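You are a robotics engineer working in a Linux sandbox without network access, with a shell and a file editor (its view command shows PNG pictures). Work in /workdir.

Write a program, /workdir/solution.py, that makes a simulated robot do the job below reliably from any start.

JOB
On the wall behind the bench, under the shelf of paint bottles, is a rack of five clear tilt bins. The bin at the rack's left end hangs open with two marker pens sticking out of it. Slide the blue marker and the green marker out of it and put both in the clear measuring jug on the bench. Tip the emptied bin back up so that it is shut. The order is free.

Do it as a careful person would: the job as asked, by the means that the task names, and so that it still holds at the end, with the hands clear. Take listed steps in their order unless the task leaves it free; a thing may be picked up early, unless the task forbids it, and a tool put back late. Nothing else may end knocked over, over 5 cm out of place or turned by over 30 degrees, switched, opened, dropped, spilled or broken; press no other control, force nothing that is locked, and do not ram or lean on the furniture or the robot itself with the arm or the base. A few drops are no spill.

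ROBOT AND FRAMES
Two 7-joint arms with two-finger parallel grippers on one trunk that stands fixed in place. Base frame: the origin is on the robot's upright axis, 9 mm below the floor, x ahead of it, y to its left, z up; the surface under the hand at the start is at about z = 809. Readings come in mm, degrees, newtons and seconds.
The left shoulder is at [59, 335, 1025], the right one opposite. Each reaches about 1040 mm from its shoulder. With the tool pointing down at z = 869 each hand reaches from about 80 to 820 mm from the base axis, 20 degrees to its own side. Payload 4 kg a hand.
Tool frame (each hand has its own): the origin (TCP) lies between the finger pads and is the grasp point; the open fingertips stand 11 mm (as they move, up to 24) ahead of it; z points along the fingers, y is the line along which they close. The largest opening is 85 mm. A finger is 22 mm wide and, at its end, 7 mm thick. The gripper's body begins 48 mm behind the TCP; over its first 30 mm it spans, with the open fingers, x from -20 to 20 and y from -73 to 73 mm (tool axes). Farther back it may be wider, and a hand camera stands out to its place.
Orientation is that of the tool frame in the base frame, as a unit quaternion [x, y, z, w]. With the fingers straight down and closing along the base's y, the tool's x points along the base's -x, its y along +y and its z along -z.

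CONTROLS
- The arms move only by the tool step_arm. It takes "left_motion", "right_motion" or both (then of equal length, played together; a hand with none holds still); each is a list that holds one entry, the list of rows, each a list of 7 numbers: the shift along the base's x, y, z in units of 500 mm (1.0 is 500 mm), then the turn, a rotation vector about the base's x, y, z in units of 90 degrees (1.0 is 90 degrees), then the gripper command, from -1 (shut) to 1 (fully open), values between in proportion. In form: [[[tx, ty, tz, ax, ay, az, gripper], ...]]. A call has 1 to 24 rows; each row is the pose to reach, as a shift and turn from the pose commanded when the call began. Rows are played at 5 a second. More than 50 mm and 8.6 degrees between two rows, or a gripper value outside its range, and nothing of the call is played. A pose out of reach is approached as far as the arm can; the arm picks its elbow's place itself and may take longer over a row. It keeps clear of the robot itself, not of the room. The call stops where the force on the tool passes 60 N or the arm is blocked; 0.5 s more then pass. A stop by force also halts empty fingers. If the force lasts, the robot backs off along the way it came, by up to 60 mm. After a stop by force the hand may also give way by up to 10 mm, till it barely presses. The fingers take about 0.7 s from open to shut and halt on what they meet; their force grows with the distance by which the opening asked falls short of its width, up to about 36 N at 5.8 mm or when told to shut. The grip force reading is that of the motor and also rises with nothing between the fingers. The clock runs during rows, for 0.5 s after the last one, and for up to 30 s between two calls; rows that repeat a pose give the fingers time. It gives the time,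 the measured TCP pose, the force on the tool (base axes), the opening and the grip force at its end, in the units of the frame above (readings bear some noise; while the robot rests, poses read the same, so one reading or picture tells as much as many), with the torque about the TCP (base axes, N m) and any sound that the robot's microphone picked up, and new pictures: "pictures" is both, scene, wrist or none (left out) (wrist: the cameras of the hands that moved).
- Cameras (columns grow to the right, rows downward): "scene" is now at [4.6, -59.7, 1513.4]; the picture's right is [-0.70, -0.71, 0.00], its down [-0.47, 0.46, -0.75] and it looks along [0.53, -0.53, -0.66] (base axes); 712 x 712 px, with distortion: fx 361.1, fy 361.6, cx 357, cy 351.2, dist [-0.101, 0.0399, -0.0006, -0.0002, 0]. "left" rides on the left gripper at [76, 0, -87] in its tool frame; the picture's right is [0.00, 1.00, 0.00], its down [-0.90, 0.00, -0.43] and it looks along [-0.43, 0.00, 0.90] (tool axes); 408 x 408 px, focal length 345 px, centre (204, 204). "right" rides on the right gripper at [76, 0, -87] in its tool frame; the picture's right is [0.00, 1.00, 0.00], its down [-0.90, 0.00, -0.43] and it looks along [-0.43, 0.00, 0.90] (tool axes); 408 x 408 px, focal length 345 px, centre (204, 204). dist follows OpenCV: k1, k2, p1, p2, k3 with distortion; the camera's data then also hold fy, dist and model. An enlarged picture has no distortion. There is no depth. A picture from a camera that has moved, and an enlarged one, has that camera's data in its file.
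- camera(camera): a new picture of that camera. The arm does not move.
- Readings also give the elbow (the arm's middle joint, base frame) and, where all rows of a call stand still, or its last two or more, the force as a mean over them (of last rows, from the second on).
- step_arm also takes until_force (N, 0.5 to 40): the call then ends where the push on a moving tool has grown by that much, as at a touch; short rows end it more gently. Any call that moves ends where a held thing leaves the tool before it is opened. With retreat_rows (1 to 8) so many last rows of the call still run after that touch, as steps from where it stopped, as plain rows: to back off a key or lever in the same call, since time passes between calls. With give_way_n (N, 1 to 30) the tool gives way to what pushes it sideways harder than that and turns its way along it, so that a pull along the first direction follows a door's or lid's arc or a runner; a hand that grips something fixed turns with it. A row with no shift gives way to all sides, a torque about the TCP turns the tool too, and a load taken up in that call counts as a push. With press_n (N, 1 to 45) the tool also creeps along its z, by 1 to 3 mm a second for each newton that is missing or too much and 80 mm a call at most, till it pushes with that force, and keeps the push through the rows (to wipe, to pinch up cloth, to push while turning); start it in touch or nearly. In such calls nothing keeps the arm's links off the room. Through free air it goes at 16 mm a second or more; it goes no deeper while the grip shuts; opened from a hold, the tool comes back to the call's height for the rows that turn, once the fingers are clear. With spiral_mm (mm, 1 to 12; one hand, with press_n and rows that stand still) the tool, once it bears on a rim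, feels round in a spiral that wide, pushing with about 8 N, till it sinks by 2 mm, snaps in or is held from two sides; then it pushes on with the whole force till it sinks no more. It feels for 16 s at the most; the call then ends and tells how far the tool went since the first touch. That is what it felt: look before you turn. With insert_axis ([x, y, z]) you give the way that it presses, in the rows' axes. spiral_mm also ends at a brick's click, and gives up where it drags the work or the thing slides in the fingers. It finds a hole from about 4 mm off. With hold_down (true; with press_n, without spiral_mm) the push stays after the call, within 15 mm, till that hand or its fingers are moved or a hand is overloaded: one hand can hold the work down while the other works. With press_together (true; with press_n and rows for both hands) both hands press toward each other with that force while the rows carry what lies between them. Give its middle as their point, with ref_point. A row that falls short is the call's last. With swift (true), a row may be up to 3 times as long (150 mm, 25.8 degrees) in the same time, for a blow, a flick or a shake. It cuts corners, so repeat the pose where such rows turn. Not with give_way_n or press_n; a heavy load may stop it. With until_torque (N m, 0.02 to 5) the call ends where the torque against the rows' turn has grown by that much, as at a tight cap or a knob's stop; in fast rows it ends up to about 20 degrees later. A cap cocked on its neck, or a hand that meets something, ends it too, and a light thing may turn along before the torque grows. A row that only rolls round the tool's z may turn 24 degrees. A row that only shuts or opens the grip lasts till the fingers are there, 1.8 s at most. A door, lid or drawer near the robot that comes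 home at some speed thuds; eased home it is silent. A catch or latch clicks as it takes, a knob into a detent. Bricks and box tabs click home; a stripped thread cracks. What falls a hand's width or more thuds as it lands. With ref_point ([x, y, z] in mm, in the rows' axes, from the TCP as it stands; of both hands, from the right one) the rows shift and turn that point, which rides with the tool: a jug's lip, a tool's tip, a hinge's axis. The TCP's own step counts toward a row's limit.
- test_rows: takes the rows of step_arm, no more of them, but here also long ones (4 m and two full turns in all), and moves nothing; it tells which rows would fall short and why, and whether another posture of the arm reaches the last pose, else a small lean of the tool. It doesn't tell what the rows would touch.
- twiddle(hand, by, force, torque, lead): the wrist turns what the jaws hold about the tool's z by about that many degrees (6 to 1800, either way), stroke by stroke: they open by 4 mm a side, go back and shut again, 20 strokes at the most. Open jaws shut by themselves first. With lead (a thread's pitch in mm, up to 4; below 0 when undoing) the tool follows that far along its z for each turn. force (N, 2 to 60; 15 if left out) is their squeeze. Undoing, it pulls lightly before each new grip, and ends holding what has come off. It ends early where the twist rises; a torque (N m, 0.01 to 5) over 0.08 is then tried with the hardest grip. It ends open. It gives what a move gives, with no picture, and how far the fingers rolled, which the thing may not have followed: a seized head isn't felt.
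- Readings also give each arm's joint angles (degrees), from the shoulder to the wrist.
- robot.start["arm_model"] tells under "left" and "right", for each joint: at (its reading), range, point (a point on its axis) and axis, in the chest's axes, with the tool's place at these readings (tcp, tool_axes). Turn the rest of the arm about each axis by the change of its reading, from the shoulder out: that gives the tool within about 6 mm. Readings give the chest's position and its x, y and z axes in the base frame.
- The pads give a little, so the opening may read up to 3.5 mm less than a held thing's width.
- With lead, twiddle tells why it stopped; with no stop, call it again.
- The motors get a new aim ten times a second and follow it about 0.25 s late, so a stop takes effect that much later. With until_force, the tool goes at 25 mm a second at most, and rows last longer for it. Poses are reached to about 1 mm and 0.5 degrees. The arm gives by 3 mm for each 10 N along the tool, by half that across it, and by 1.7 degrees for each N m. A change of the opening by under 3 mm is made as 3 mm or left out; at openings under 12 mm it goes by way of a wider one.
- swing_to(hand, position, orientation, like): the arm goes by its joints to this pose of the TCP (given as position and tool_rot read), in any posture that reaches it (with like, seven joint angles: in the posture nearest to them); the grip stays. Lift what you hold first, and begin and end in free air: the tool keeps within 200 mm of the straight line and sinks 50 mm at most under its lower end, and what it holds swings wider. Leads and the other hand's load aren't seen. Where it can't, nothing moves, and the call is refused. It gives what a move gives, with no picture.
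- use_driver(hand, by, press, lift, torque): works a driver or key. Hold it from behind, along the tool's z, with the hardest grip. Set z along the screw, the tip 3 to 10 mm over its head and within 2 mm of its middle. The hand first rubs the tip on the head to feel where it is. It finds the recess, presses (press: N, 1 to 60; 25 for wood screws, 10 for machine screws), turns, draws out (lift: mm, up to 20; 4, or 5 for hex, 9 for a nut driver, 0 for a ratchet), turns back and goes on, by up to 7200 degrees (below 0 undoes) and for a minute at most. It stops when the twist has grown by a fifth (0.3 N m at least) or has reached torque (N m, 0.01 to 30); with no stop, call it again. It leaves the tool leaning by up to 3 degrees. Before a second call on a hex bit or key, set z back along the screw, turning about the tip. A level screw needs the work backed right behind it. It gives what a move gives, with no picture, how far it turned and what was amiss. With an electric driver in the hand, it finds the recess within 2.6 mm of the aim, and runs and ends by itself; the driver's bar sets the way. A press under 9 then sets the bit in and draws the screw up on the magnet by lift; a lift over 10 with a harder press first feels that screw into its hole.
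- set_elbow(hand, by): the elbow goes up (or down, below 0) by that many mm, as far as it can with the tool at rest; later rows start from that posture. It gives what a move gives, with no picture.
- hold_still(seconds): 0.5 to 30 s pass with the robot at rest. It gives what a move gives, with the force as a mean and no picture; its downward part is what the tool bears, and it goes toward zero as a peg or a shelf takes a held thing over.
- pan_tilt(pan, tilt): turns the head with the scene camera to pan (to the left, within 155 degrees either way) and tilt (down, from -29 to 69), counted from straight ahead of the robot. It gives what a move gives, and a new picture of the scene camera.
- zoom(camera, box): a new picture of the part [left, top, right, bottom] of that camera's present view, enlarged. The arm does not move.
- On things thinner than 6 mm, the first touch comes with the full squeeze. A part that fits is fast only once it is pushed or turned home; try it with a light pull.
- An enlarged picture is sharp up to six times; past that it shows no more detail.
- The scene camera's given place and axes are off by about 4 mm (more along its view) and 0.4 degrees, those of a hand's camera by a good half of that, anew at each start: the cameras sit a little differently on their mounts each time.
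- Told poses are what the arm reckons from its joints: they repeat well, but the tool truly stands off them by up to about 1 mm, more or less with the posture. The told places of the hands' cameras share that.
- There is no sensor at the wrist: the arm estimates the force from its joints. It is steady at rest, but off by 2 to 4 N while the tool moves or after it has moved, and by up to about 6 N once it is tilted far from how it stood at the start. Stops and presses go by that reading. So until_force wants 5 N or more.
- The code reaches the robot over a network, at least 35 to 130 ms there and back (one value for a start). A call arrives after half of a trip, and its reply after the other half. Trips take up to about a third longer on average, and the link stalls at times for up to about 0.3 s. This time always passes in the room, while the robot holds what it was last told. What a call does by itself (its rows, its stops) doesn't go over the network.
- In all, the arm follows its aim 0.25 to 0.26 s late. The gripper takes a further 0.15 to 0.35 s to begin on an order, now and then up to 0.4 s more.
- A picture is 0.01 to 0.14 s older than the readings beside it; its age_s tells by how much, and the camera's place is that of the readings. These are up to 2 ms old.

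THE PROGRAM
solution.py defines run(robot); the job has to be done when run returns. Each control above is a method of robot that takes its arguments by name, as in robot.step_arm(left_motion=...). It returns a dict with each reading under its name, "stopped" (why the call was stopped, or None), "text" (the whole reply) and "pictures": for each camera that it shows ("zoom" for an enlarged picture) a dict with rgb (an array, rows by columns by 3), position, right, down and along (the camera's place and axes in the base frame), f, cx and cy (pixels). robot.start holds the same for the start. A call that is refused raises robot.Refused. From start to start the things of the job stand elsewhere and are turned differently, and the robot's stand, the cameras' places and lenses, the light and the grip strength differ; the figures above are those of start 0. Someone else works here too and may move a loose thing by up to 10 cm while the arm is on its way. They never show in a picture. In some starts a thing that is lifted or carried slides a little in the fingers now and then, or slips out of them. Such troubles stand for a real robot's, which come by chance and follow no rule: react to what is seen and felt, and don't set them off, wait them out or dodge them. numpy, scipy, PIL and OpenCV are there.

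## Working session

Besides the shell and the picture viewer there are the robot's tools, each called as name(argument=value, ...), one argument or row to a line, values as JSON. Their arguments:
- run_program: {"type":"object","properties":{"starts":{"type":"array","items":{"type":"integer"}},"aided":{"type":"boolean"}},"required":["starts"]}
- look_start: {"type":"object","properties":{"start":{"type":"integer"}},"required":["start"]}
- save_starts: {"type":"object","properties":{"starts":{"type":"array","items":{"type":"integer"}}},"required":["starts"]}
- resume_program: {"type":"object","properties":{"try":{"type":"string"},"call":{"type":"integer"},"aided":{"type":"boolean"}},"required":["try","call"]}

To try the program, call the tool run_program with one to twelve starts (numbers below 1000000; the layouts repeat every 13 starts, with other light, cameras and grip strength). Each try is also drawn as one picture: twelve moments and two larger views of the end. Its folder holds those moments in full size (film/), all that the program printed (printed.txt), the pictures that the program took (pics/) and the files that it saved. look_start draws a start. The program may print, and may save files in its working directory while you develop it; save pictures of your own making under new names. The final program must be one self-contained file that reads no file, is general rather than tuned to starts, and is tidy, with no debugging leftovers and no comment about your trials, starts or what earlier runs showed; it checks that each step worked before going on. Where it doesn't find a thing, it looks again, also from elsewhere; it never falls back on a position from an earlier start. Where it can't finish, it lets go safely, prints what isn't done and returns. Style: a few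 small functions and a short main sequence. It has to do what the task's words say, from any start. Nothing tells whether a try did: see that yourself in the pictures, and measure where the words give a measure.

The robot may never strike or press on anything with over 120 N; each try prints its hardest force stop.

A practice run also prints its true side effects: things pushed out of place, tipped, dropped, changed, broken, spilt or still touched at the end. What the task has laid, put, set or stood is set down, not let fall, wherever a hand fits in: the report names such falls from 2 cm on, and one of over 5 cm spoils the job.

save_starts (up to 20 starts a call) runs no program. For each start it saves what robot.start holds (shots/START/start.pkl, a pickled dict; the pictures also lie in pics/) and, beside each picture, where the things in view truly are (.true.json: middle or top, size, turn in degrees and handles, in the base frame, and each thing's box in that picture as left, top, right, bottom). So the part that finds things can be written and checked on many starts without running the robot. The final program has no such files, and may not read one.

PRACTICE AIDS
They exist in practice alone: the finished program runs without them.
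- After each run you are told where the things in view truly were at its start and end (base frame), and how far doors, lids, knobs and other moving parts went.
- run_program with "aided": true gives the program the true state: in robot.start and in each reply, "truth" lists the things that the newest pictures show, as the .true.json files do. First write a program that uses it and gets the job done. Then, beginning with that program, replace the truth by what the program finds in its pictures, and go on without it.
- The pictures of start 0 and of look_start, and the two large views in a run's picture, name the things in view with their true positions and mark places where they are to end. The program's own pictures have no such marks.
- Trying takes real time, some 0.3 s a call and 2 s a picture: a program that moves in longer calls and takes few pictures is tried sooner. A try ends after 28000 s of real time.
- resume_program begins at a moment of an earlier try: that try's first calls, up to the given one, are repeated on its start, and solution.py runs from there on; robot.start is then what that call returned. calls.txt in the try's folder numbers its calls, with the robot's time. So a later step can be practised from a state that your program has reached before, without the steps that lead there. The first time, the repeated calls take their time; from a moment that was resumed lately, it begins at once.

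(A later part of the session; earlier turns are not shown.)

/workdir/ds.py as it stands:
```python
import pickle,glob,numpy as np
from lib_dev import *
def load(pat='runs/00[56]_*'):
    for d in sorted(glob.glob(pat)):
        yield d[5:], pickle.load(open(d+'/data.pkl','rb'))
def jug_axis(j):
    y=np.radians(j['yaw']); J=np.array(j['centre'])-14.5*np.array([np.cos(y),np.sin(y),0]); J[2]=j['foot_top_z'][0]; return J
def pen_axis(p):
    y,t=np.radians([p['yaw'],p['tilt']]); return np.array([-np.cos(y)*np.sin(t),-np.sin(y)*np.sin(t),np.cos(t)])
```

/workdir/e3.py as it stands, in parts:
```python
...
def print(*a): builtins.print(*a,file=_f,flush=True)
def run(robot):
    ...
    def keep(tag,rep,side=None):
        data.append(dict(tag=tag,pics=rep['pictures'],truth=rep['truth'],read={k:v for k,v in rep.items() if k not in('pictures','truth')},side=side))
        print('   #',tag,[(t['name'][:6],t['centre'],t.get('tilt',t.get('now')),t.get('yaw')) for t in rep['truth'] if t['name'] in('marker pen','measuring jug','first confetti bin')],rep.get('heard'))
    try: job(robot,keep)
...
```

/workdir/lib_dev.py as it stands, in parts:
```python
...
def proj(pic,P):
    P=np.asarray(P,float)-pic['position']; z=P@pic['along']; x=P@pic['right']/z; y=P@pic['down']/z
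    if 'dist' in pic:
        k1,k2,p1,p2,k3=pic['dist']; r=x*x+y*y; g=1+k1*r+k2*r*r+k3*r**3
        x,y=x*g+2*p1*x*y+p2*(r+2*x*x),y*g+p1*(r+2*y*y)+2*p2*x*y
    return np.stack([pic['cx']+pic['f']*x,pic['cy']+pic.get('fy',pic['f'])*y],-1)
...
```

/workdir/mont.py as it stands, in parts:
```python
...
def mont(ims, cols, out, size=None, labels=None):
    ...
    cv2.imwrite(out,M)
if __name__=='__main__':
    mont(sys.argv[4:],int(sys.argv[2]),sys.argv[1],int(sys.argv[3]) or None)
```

```bash
cd /workdir; grep -A9 "# in" runs/006_start3/log.txt | tail -10 | cut -c1-260 | sed 's/J \[.*E \[[^]]*\]//'; python3 - <<'E'
from ds import *; from mont import *
ims=[];lab=[]
for name,D in load('runs/006_start[13]'):
    for tag,idx in (('pens',0),('pens',1),('hover',-1),('in',-1),('placed',-1)):
        d=[x for x in D if x['tag']==tag][idx]; ims.append(d['pics'][d['side']]['rgb'][...,::-1]); lab.append(f'{name} {tag}')
mont(ims,5,'tmp/a.png',340,lab)
E
```

```text
   # in [('marker', [282.0, -499.0, 869.0], 27, -142.0), ('measur', [299.0, -506.0, 867.0], 0, 30.0), ('marker', [272.0, -510.0, 908.0], 10, -101.0), ('first ', [623.0, -779.0, 1142.0], 38.0, None)] None
go 66.4 [ 273.6 -501.2  946.2] err [ 0.   0.  30.2] 0.2  F [-1.6, 1.5, -0.9] gap 17.7 41.1 stopped in row 7 (right hand): the force on the tool changed by as much as was asked; the comman
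touch [4.03571020e-02 1.08850442e-02 2.02357611e+01]
go 67.5 [ 273.6 -501.2  946.2] err [0. 0. 0.] 0.0  F [-1.8, 1.6, -0.6] gap 36.1 0.1 None
go 68.8 [ 273.9 -500.8 1046.8] err [0.3 0.4 0.6] 0.2  F [-1.7, 2.3, -0.4] gap 36.1 0.1 None
go 70.5 [ 301.3 -437.1 1125.8] err [-0.5 -0.6 -0.2] 0.1  F [-0.3, 1.2, 0.7] gap 84.9 0.0 None
   # placed [('marker', [284.0, -499.0, 869.0], 27, -139.0), ('measur', [299.0, -506.0, 867.0], 0, 30.0), ('marker', [270.0, -508.0, 873.0], 10, -102.0), ('first ', [623.0, -779.0, 1142.0], 38.0, None)] None
go 71.5 [ 301.3 -436.5 1185.6] err [ 0.   0.6 -0.2] 0.0  F [-1.6, 1.6, -0.2] gap 84.9 0.1 None
go 74.6 [ 483.7 -656.8 1228. ] err [ 0.3 -0.3  0. ] 0.5  F [-1.8, 1.8, 1.4] gap 84.9 0.0 None
   # open [('marker', [284.0, -499.0, 869.0], 27, -139.0), ('measur', [299.0, -506.0, 867.0], 0, 30.0), ('marker', [270.0, -508.0, 873.0], 10, -102.0), ('first ', [623.0, -779.0, 1142.0], 38.0, None)] None
```

View /workdir/tmp/a.png

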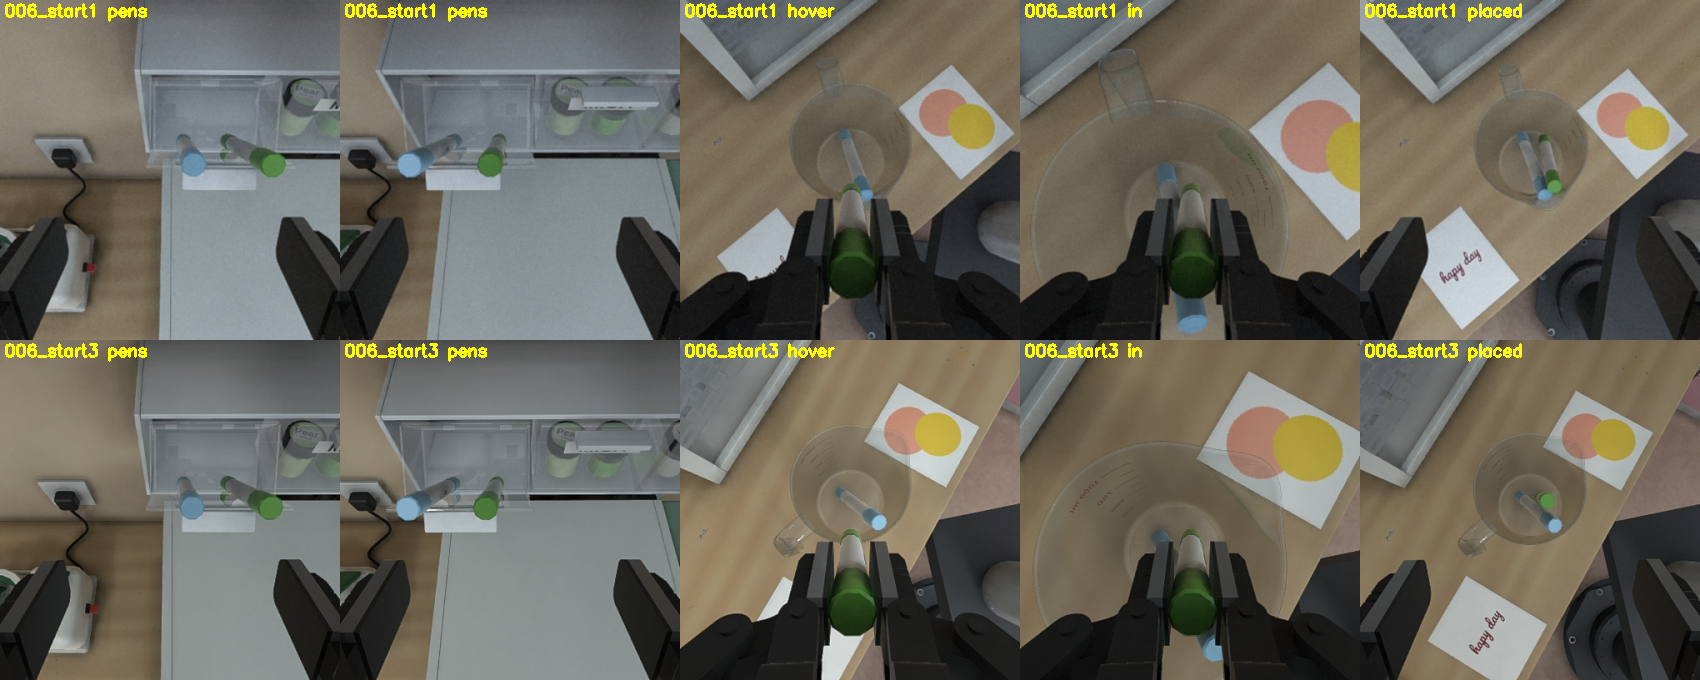

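```bash
cd /workdir; cat > t1.py <<'E'
from ds import *; from mont import *
from scipy.ndimage import map_coordinates as mc
def edge_field(rgb,s1=1.0,s2=1.5,k=3):
    im=cv2.GaussianBlur(np.log(rgb.astype(np.float32)+25),(0,0),s1)
    g=cv2.Sobel(im,-1,1,0)+1j*cv2.Sobel(im,-1,0,1)
    from scipy.ndimage import gaussian_filter as gf
    t=gf((g*g).sum(2),s2); e=gf((abs(g)**2).sum(2),s2)
    return t/(e+k*np.median(e))
if __name__=='__main__':
    th=np.linspace(0,2*np.pi,90,endpoint=False)
    rs=np.arange(36,68,1.); acc={}
    for name,D in load():
        for d in D:
            js=[t for t in d['truth'] if t['name']=='measuring jug']
            if d['tag'] not in('hover','in','search') or not js: continue
            pic=d['pics'][d['side']]; J=jug_axis(js[0]); F=edge_field(pic['rgb'],0.8,0.8)
            for z in (0,4,140,144,148):
                row=[]
                for r in rs:
                    uv=proj(pic,J+np.c_[r*np.cos(th),r*np.sin(th),z+0*th])-0.5; c=uv@[1,1j]; t=np.roll(c,1)-np.roll(c,-1); t/=abs(t)
                    row.append(np.mean((-mc(F,uv.T[::-1],order=1)*np.conj(t*t)).real))
                acc.setdefault((d['tag'],z),[]).append(row)
    print(' '*14,*['%3d'%r for r in rs])
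    for k,v in acc.items(): print('%-8s %5d'%k,*['%3d'%x for x in 100*np.mean(v,0)])
    # colours
    for tag in ('scenez6','pens','placed'):
      for lab,al in (('top',62),('bot',-64),('rack',None)):
        out={0:[],1:[]}
        for name,D in load():
            b=[t for t in D[1]['truth'] if t['name']=='first confetti bin'][0]; piv=np.array(b['pivot']); ax=np.array(b['axis']); n=np.array([-ax[1],ax[0],0]); up=np.array([0,0,1.]); a=-n*.6157+up*.788
            d=[x for x in D if x['tag']==tag][0]; pic=list(d['pics'].values())[0]
            if tag=='placed': continue
            for i,k in enumerate((-1,1)):
                P=piv-40.3*n+64.5*up+25*k*ax+al*a if al else piv+n*30+up*(135 if i else 60)
                u,v=proj(pic,P).astype(int); c=np.median(pic['rgb'][v-2:v+3,u-2:u+3].reshape(-1,3),0)+8
                out[i].append([np.log(c[1]/c[0]),np.log(c[2]/c[1]),c.max()])
        for i in out:
            if out[i]: print(tag,lab,i,np.round(np.percentile(out[i],[0,20,50,80,100],axis=0).T,2).tolist())
E
python3 t1.py
```

```text
                36  37  38  39  40  41  42  43  44  45  46  47  48  49  50  51  52  53  54  55  56  57  58  59  60  61  62  63  64  65  66  67
search       0   3   3   3   4   6  10  14  20  26  33  39  44  47  48  47  44  38  32  25  18  13   9   7   6   6   6   7   6   6   5   5   4
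search       4   3   3   3   5   7  10  15  21  27  34  40  45  48  49  48  43  37  30  23  17  11   8   7   6   6   7   7   7   6   6   5   5
search     140   1   1   2   2   2   2   2   3   3   3   4   4   5   6   7   8   9  11  14  19  24  29  32  33  32  28  23  17  13   9   6   5
search     144   1   1   2   2   2   2   2   3   3   3   4   4   5   6   6   7   8  11  15  20  26  31  33  34  31  26  20  15  10   7   5   4
search     148   1   1   2   2   2   2   2   3   3   3   4   4   5   5   6   8   9  12  16  21  26  31  33  32  29  23  17  12   9   6   4   4
hover        0   0   1   1   2   3   5   9  15  22  30  38  45  50  53  52  48  40  30  21  13   7   4   2   2   3   3   3   4   4   4   3   3
hover        4   0   1   1   3   5   8  13  19  26  34  42  48  52  53  50  44  34  24  16   9   5   2   2   2   3   3   4   4   4   4   3   3
hover      140   5   5   5   5   5   5   6   7   7   7   8   8   9  10  11  11  12  13  16  20  27  34  40  43  42  37  28  18  10   4   0  -3
hover      144   5   5   5   5   5   5   6   6   7   7   8   8   9  11  12  12  13  15  19  25  32  38  42  43  39  31  21  12   5   0  -3  -4
hover      148   4   4   4   5   5   5   6   6   7   8   8   9  10  11  13  14  15  19  24  31  37  41  42  40  34  24  14   7   2  -1  -4  -5
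in           0   4   3   3   3   3   4   6   9  13  17  19  23  29  34  36  33  26  16   8   3   0  -1  -1  -1  -1  -1  -1  -1   0   0   0   0
in           4   4   3   3   3   4   5   8  11  16  19  22  27  32  35  34  28  19  10   4   1   0  -1  -1  -1  -1  -1  -1   0   0   0   0   0
in         140   3   2   1   1   1   2   2   2   1   0   0   0   0   0   0   1   1   2   1   0   1   4  11  18  21  22  18  10   6   2   0   0
in         144   3   2   1   1   1   2   2   1   0   0   0   0   0   0   1   2   2   1   1   2   7  14  20  22  21  14   7   3   1   0   0   0
in         148   2   2   1   1   2   2   1   0   0   0   0   0   0   1   2   2   2   1   4  10  17  21  21  18  11   4   2   0   0   0  -1   0
scenez6 top 0 [[0.12, 0.23, 0.25, 0.29, 0.29], [0.05, 0.08, 0.11, 0.13, 0.16], [120.0, 137.0, 162.5, 175.0, 254.0]]
scenez6 top 1 [[0.11, 0.37, 0.39, 0.42, 0.45], [-0.77, -0.73, -0.67, -0.63, -0.12], [109.0, 115.0, 122.5, 140.0, 192.0]]
scenez6 bot 0 [[-0.01, 0.1, 0.13, 0.17, 0.21], [-0.06, 0.02, 0.06, 0.08, 0.14], [108.0, 127.0, 143.5, 152.0, 158.0]]
scenez6 bot 1 [[0.0, 0.1, 0.14, 0.18, 0.22], [-0.3, -0.24, -0.2, -0.08, -0.01], [104.0, 106.0, 122.5, 135.0, 174.0]]
scenez6 rack 0 [[-0.05, 0.01, 0.04, 0.21, 0.4], [-0.62, -0.07, 0.0, 0.04, 0.11], [119.0, 123.0, 144.0, 159.0, 223.0]]
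scenez6 rack 1 [[-0.1, -0.06, -0.01, 0.02, 0.04], [-0.18, -0.1, -0.03, 0.0, 0.03], [83.0, 107.0, 120.5, 125.0, 150.0]]
pens top 0 [[0.18, 0.24, 0.25, 0.28, 0.31], [0.09, 0.09, 0.12, 0.13, 0.16], [115.0, 169.0, 185.5, 199.0, 202.0]]
pens top 1 [[-0.03, 0.28, 0.37, 0.39, 0.41], [-0.69, -0.66, -0.62, -0.46, -0.05], [42.0, 79.0, 132.0, 155.0, 171.0]]
pens bot 0 [[-0.05, -0.01, 0.01, 0.03, 0.04], [-0.07, -0.04, -0.02, 0.0, 0.04], [99.0, 105.0, 119.0, 131.0, 154.0]]
pens bot 1 [[-0.05, -0.01, 0.04, 0.05, 0.19], [-0.26, -0.06, -0.04, -0.02, 0.02], [75.0, 97.0, 107.5, 121.0, 136.0]]
pens rack 0 [[-0.02, 0.0, 0.02, 0.05, 0.07], [-0.02, -0.01, 0.02, 0.03, 0.07], [117.0, 128.0, 141.0, 154.0, 185.0]]
pens rack 1 [[-0.04, -0.02, 0.0, 0.03, 0.04], [-0.07, -0.04, -0.01, 0.0, 0.05], [106.0, 117.0, 126.5, 139.0, 152.0]]
```

```bash
cd /workdir && ls && cat lib_dev.py e3.py ds.py mont.py t1.py
```

```text
ds.py
e1.py
e2.py
e3.py
lib_dev.py
mont.py
pics
runs
shots
solution.py
start0
t1.py
tmp
import numpy as np, cv2, pickle, json
from scipy.spatial.transform import Rotation as Rot
class H:
    def __init__(s, robot, side):
        s.r=robot; s.side=side; s.last=robot.start; s.grip=1.0
    @property
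    def pos(s): return np.array(s.last[s.side+'_position'])
    @property
    def rot(s): return Rot.from_quat(s.last[s.side+'_tool_rot'])
    def rows(s,pos,rot,step=40,turn=7):
        d=np.array(pos)-s.pos; w=np.degrees((rot*s.rot.inv()).as_rotvec())
        n=int(max(1,np.ceil(np.linalg.norm(d)/step),np.ceil(np.linalg.norm(w)/turn)))
        return [[*(d*k/n/500),*(w*k/n/90),s.grip] for k in range(1,n+1)]
    def go(s,pos=None,rot=None,gap=None,step=40,turn=7,**kw):
        pos=s.pos if pos is None else pos; rot=s.rot if rot is None else rot
        if gap is not None: s.grip=gap/42.5-1
        while True:
            rows=s.rows(pos,rot,step,turn)
            s.last=s.r.step_arm(**{s.side+'_motion':[[list(map(float,r)) for r in rows[:24]]]},**kw)
            if len(rows)<=24 or s.last['stopped']: break
        s.show('go',pos,rot)
        return s.last
    def show(s,tag,pos=None,rot=None):
        l=s.last;h=s.side
        e='' if pos is None else f"err {np.round(s.pos-pos,1)} {np.degrees((rot*s.rot.inv()).magnitude()):.1f}"
        print(tag,l['time_s'],s.pos,e,'J',l[h+'_joint angles'],'E',l[h+'_elbow'],'F',l[h+'_ft_force'],'gap',l[h+'_finger_gap'],l[h+'_grasp_force'],l['stopped'])
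def tool(yaw,tilt,roll=0):
    return Rot.from_euler('ZYZ',[yaw,180-tilt,roll],degrees=True)
def proj(pic,P):
    P=np.asarray(P,float)-pic['position']; z=P@pic['along']; x=P@pic['right']/z; y=P@pic['down']/z
    if 'dist' in pic:
        k1,k2,p1,p2,k3=pic['dist']; r=x*x+y*y; g=1+k1*r+k2*r*r+k3*r**3
        x,y=x*g+2*p1*x*y+p2*(r+2*x*x),y*g+p1*(r+2*y*y)+2*p2*x*y
    return np.stack([pic['cx']+pic['f']*x,pic['cy']+pic.get('fy',pic['f'])*y],-1)
def things(rep,name):
    t=rep['truth']
    if isinstance(t,dict): t=t.get('things',[x for v in t.values() for x in (v['things'] if isinstance(v,dict) else v)])
    return [x for x in t if x['name']==name]
import builtins
_f=open('log.txt','w')
def print(*a): builtins.print(*a,file=_f,flush=True)
def run(robot):
    data=[]
    def keep(tag,rep,side=None):
        data.append(dict(tag=tag,pics=rep['pictures'],truth=rep['truth'],read={k:v for k,v in rep.items() if k not in('pictures','truth')},side=side))
        print('   #',tag,[(t['name'][:6],t['centre'],t.get('tilt',t.get('now')),t.get('yaw')) for t in rep['truth'] if t['name'] in('marker pen','measuring jug','first confetti bin')],rep.get('heard'))
    try: job(robot,keep)
    finally: pickle.dump(data,open('data.pkl','wb'))
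def job(robot,keep):
    st=robot.start; up=np.array([0,0,1.])
    keep('start',st)
    pan=st['head pan, tilt'][0]
    side='left' if pan>0 else 'right'
    sg=1 if side=='left' else -1
    sh=np.array([60,sg*330,1025.])
    h=H(robot,side)
    e=lambda y: np.array([np.cos(np.radians(y)),np.sin(np.radians(y)),0])
    bear=sg*75 if abs(pan)<60 else 0
    h.last=robot.swing_to(hand=side,position=list(sh+(420 if bear else 500)*e(bear)+[0,0,150]),orientation=list(tool(bear,20 if bear else 10,180).as_quat()),like=[-sg*bear,0,0,90,0,70,0])
    h.show('swing')
    r=robot.pan_tilt(pan=pan,tilt=25); keep('scene',r)
    b=things(r,'first confetti bin')[0]
    u,v=proj(r['pictures']['scene'],b['centre'])
    keep('scenez2',robot.zoom(camera='scene',box=[186,166,526,506]))
    keep('scenez6',robot.zoom(camera='scene',box=[int(u-60),int(v-60),int(u+60),int(v+60)]))
    piv=np.array(b['pivot'])
    ax=np.array(b['axis']); ax/=np.linalg.norm(ax); n=np.array([-ax[1],ax[0],0]); yaw=np.degrees(np.arctan2(n[1],n[0]))
    a=-n*np.sin(np.radians(38))+up*np.cos(np.radians(38))
    cen=piv-40.3*n+64.5*up
    bench=piv[2]-304
    def pick_yaw(P):
        best=None
        for dy in range(-90,91,10):
            w=(P-164*e(yaw+dy)-sh)[:2]; d=np.linalg.norm(w)
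            c=abs(dy)+3*max(0,250-d)+3*max(0,d-520)-0.05*w[0]
            if best is None or c<best[0]: best=(c,yaw+dy)
        return best[1]
    def look_pens():
        for k in (-1,1):
            keep('pens',h.go(piv-150*n+175*up+40*k*ax,tool(yaw,52,180),gap=85,pictures='wrist'),side)
    look_pens()
    jug=None
    for u in (-50,-300,200):
        P=piv-380*n+u*ax; y=pick_yaw(P-50*n); P[2]=bench+380
        keep('search',h.go(P-70*e(y),tool(y,32,180),pictures='wrist'),side)
        if things(h.last,'measuring jug'): jug=things(h.last,'measuring jug')[0]
        if jug and u!=-50: break
    def axis(jug):
        jy=np.radians(jug['yaw']); J=np.array(jug['centre'])-14.5*np.array([np.cos(jy),np.sin(jy),0]); J[2]=bench
        return J
    J=axis(jug); print('jug u,v',(J-piv)@ax,-(J-piv)@n,'shoulder u,v',(sh-piv)@ax,-(sh-piv)@n)
    for k in (-1,1):
        g=cen+25*k*ax+59*a
        R=tool(yaw,60,180); z=R.apply([0,0,1])
        h.go(piv-200*n+170*up,R)
        if k==1: look_pens()
        h.go(g-70*z,R,gap=42)
        h.go(g,R,step=20)
        h.go(g,R,gap=0)
        keep('pulled',h.go(g+130*a,R,step=20,pictures='wrist'),side)
        tip=R.inv().apply(-134*a)
        for hgt in (280,180,180):
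            if h.last[side+'_finger_gap']<8: break
            y=pick_yaw(J); R2=tool(y,32,180)
            keep('hover',h.go(J-55*e(y)+hgt*up-R2.apply(tip),R2,pictures='wrist'),side)
            J0=J
            if things(h.last,'measuring jug'): J=axis(things(h.last,'measuring jug')[0])
            if hgt==180 and np.linalg.norm(J-J0)<5: break
        spot=J+R2.apply([0,15*k,0])*[1,1,0]+14*e(y)
        if h.last[side+'_finger_gap']>8: h.go(spot+170*up-R2.apply(tip),R2)
        if h.last[side+'_finger_gap']>8: keep('in',h.go(spot+40*up-R2.apply(tip),R2,step=20,pictures='wrist'),side)
        if h.last[side+'_finger_gap']>8:
            h.go(spot-10*up-R2.apply(tip),R2,step=4,until_force=5); print('touch',h.pos+R2.apply(tip)-spot)
            h.go(gap=36)
            h.go(h.pos+100*up)
        else:
            print('LOST')
            robot.hold_still(seconds=2)
            keep('lost',h.go(gap=85,pictures='both'),side)
        keep('placed',h.go(J-55*e(y)+200*up-R2.apply(tip),R2,gap=85,pictures='wrist'),side)
        h.go(h.pos+60*up)
    R=tool(yaw,65,180); z=R.apply([0,0,1])
    def at(ang,r,out):
        ang=np.radians(ang); return piv+r*(-n*np.sin(ang)+up*np.cos(ang))+out*(-n*np.cos(ang)-up*np.sin(ang))
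    keep('open',h.go(piv-190*n+130*up,tool(yaw,70,180),gap=85,pictures='wrist'),side)
    c=R.apply([11,0,24])
    h.go(at(38,75,2)-c-50*n-8*up,R,gap=0)
    h.go(at(38,75,2)-c-25*n-8*up,R,gap=0)
    rows=[[*((at(ang,75,2)-c-h.pos)/500),0,0,0,-1] for ang in np.linspace(42,-8,24)]
    h.last=robot.step_arm(**{side+'_motion':[[list(map(float,r)) for r in rows]]},until_force=18,pictures='wrist'); h.show('push'); keep('push',h.last,side)
    print('PUSH',h.last.get('heard'), (h.pos+c-piv)@n,(h.pos+c-piv)[2],h.last['stopped'])
    h.go(h.pos-60*n)
    keep('shut',h.go(piv-190*n+130*up,tool(yaw,70,180),gap=85,pictures='wrist'),side)
import pickle,glob,numpy as np
from lib_dev import *
def load(pat='runs/00[56]_*'):
    for d in sorted(glob.glob(pat)):
        yield d[5:], pickle.load(open(d+'/data.pkl','rb'))
def jug_axis(j):
    y=np.radians(j['yaw']); J=np.array(j['centre'])-14.5*np.array([np.cos(y),np.sin(y),0]); J[2]=j['foot_top_z'][0]; return J
def pen_axis(p):
    y,t=np.radians([p['yaw'],p['tilt']]); return np.array([-np.cos(y)*np.sin(t),-np.sin(y)*np.sin(t),np.cos(t)])
import sys, cv2, numpy as np
def mont(ims, cols, out, size=None, labels=None):
    ims=[cv2.imread(i) if isinstance(i,str) else i for i in ims]
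    if size: ims=[cv2.resize(i,(size,int(size*i.shape[0]/i.shape[1])),interpolation=cv2.INTER_AREA if size<i.shape[1] else cv2.INTER_CUBIC) for i in ims]
    h=max(i.shape[0] for i in ims); w=max(i.shape[1] for i in ims)
    rows=(len(ims)+cols-1)//cols
    M=np.zeros((rows*h,cols*w,3),np.uint8)
    for k,i in enumerate(ims):
        r,c=divmod(k,cols); M[r*h:r*h+i.shape[0],c*w:c*w+i.shape[1]]=i
        if labels: cv2.putText(M,str(labels[k]),(c*w+4,r*h+16),0,0.55,(0,255,255),2)
    cv2.imwrite(out,M)
if __name__=='__main__':
    mont(sys.argv[4:],int(sys.argv[2]),sys.argv[1],int(sys.argv[3]) or None)
from ds import *; from mont import *
from scipy.ndimage import map_coordinates as mc
def edge_field(rgb,s1=1.0,s2=1.5,k=3):
    im=cv2.GaussianBlur(np.log(rgb.astype(np.float32)+25),(0,0),s1)
    g=cv2.Sobel(im,-1,1,0)+1j*cv2.Sobel(im,-1,0,1)
    from scipy.ndimage import gaussian_filter as gf
    t=gf((g*g).sum(2),s2); e=gf((abs(g)**2).sum(2),s2)
    return t/(e+k*np.median(e))
if __name__=='__main__':
    th=np.linspace(0,2*np.pi,90,endpoint=False)
    rs=np.arange(36,68,1.); acc={}
    for name,D in load():
        for d in D:
            js=[t for t in d['truth'] if t['name']=='measuring jug']
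            if d['tag'] not in('hover','in','search') or not js: continue
            pic=d['pics'][d['side']]; J=jug_axis(js[0]); F=edge_field(pic['rgb'],0.8,0.8)
            for z in (0,4,140,144,148):
                row=[]
                for r in rs:
                    uv=proj(pic,J+np.c_[r*np.cos(th),r*np.sin(th),z+0*th])-0.5; c=uv@[1,1j]; t=np.roll(c,1)-np.roll(c,-1); t/=abs(t)
                    row.append(np.mean((-mc(F,uv.T[::-1],order=1)*np.conj(t*t)).real))
                acc.setdefault((d['tag'],z),[]).append(row)
    print(' '*14,*['%3d'%r for r in rs])
    for k,v in acc.items(): print('%-8s %5d'%k,*['%3d'%x for x in 100*np.mean(v,0)])
    # colours
    for tag in ('scenez6','pens','placed'):
      for lab,al in (('top',62),('bot',-64),('rack',None)):
        out={0:[],1:[]}
        for name,D in load():
            b=[t for t in D[1]['truth'] if t['name']=='first confetti bin'][0]; piv=np.array(b['pivot']); ax=np.array(b['axis']); n=np.array([-ax[1],ax[0],0]); up=np.array([0,0,1.]); a=-n*.6157+up*.788
            d=[x for x in D if x['tag']==tag][0]; pic=list(d['pics'].values())[0]
            if tag=='placed': continue
            for i,k in enumerate((-1,1)):
                P=piv-40.3*n+64.5*up+25*k*ax+al*a if al else piv+n*30+up*(135 if i else 60)
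                u,v=proj(pic,P).astype(int); c=np.median(pic['rgb'][v-2:v+3,u-2:u+3].reshape(-1,3),0)+8
                out[i].append([np.log(c[1]/c[0]),np.log(c[2]/c[1]),c.max()])
        for i in out:
            if out[i]: print(tag,lab,i,np.round(np.percentile(out[i],[0,20,50,80,100],axis=0).T,2).tolist())
```

```bash
cd /workdir && ls runs && ls runs/006_start1 && ls shots/0 shots/0/pics
```

```text
002_start1
003_start4
004_start4
005_start0
005_start2
005_start5
005_start7
006_start1
006_start10
006_start11
006_start12
006_start13
006_start15
006_start17
006_start20
006_start3
006_start6
006_start8
006_start9
calls.txt
data.pkl
film
film.png
log.txt
pics
printed.txt
solution.py
shots/0:
pics
start.pkl

shots/0/pics:
000_left.json
000_left.png
000_left.true.json
000_right.json
000_right.png
000_right.true.json
000_scene.json
000_scene.png
000_scene.true.json
```

```bash
cd /workdir && cat > m1.py <<'E'
from ds import *; from mont import *
import sys
tag=sys.argv[1]; idx=int(sys.argv[2]); size=int(sys.argv[3]); pat=sys.argv[4] if len(sys.argv)>4 else 'runs/00[56]_*'
ims=[];lab=[]
for name,D in load(pat):
    ds=[d for d in D if d['tag']==tag]
    if len(ds)>idx:
        ims.append(list(ds[idx]['pics'].values())[0]['rgb'][...,::-1].copy()); lab.append(name[4:])
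mont(ims,4,'tmp/m.png',size,lab)
E
python3 m1.py scenez2 0 440; cp tmp/m.png tmp/m_a.png; python3 m1.py pens 0 408 'runs/006_*'
```

```text
(no output)
```

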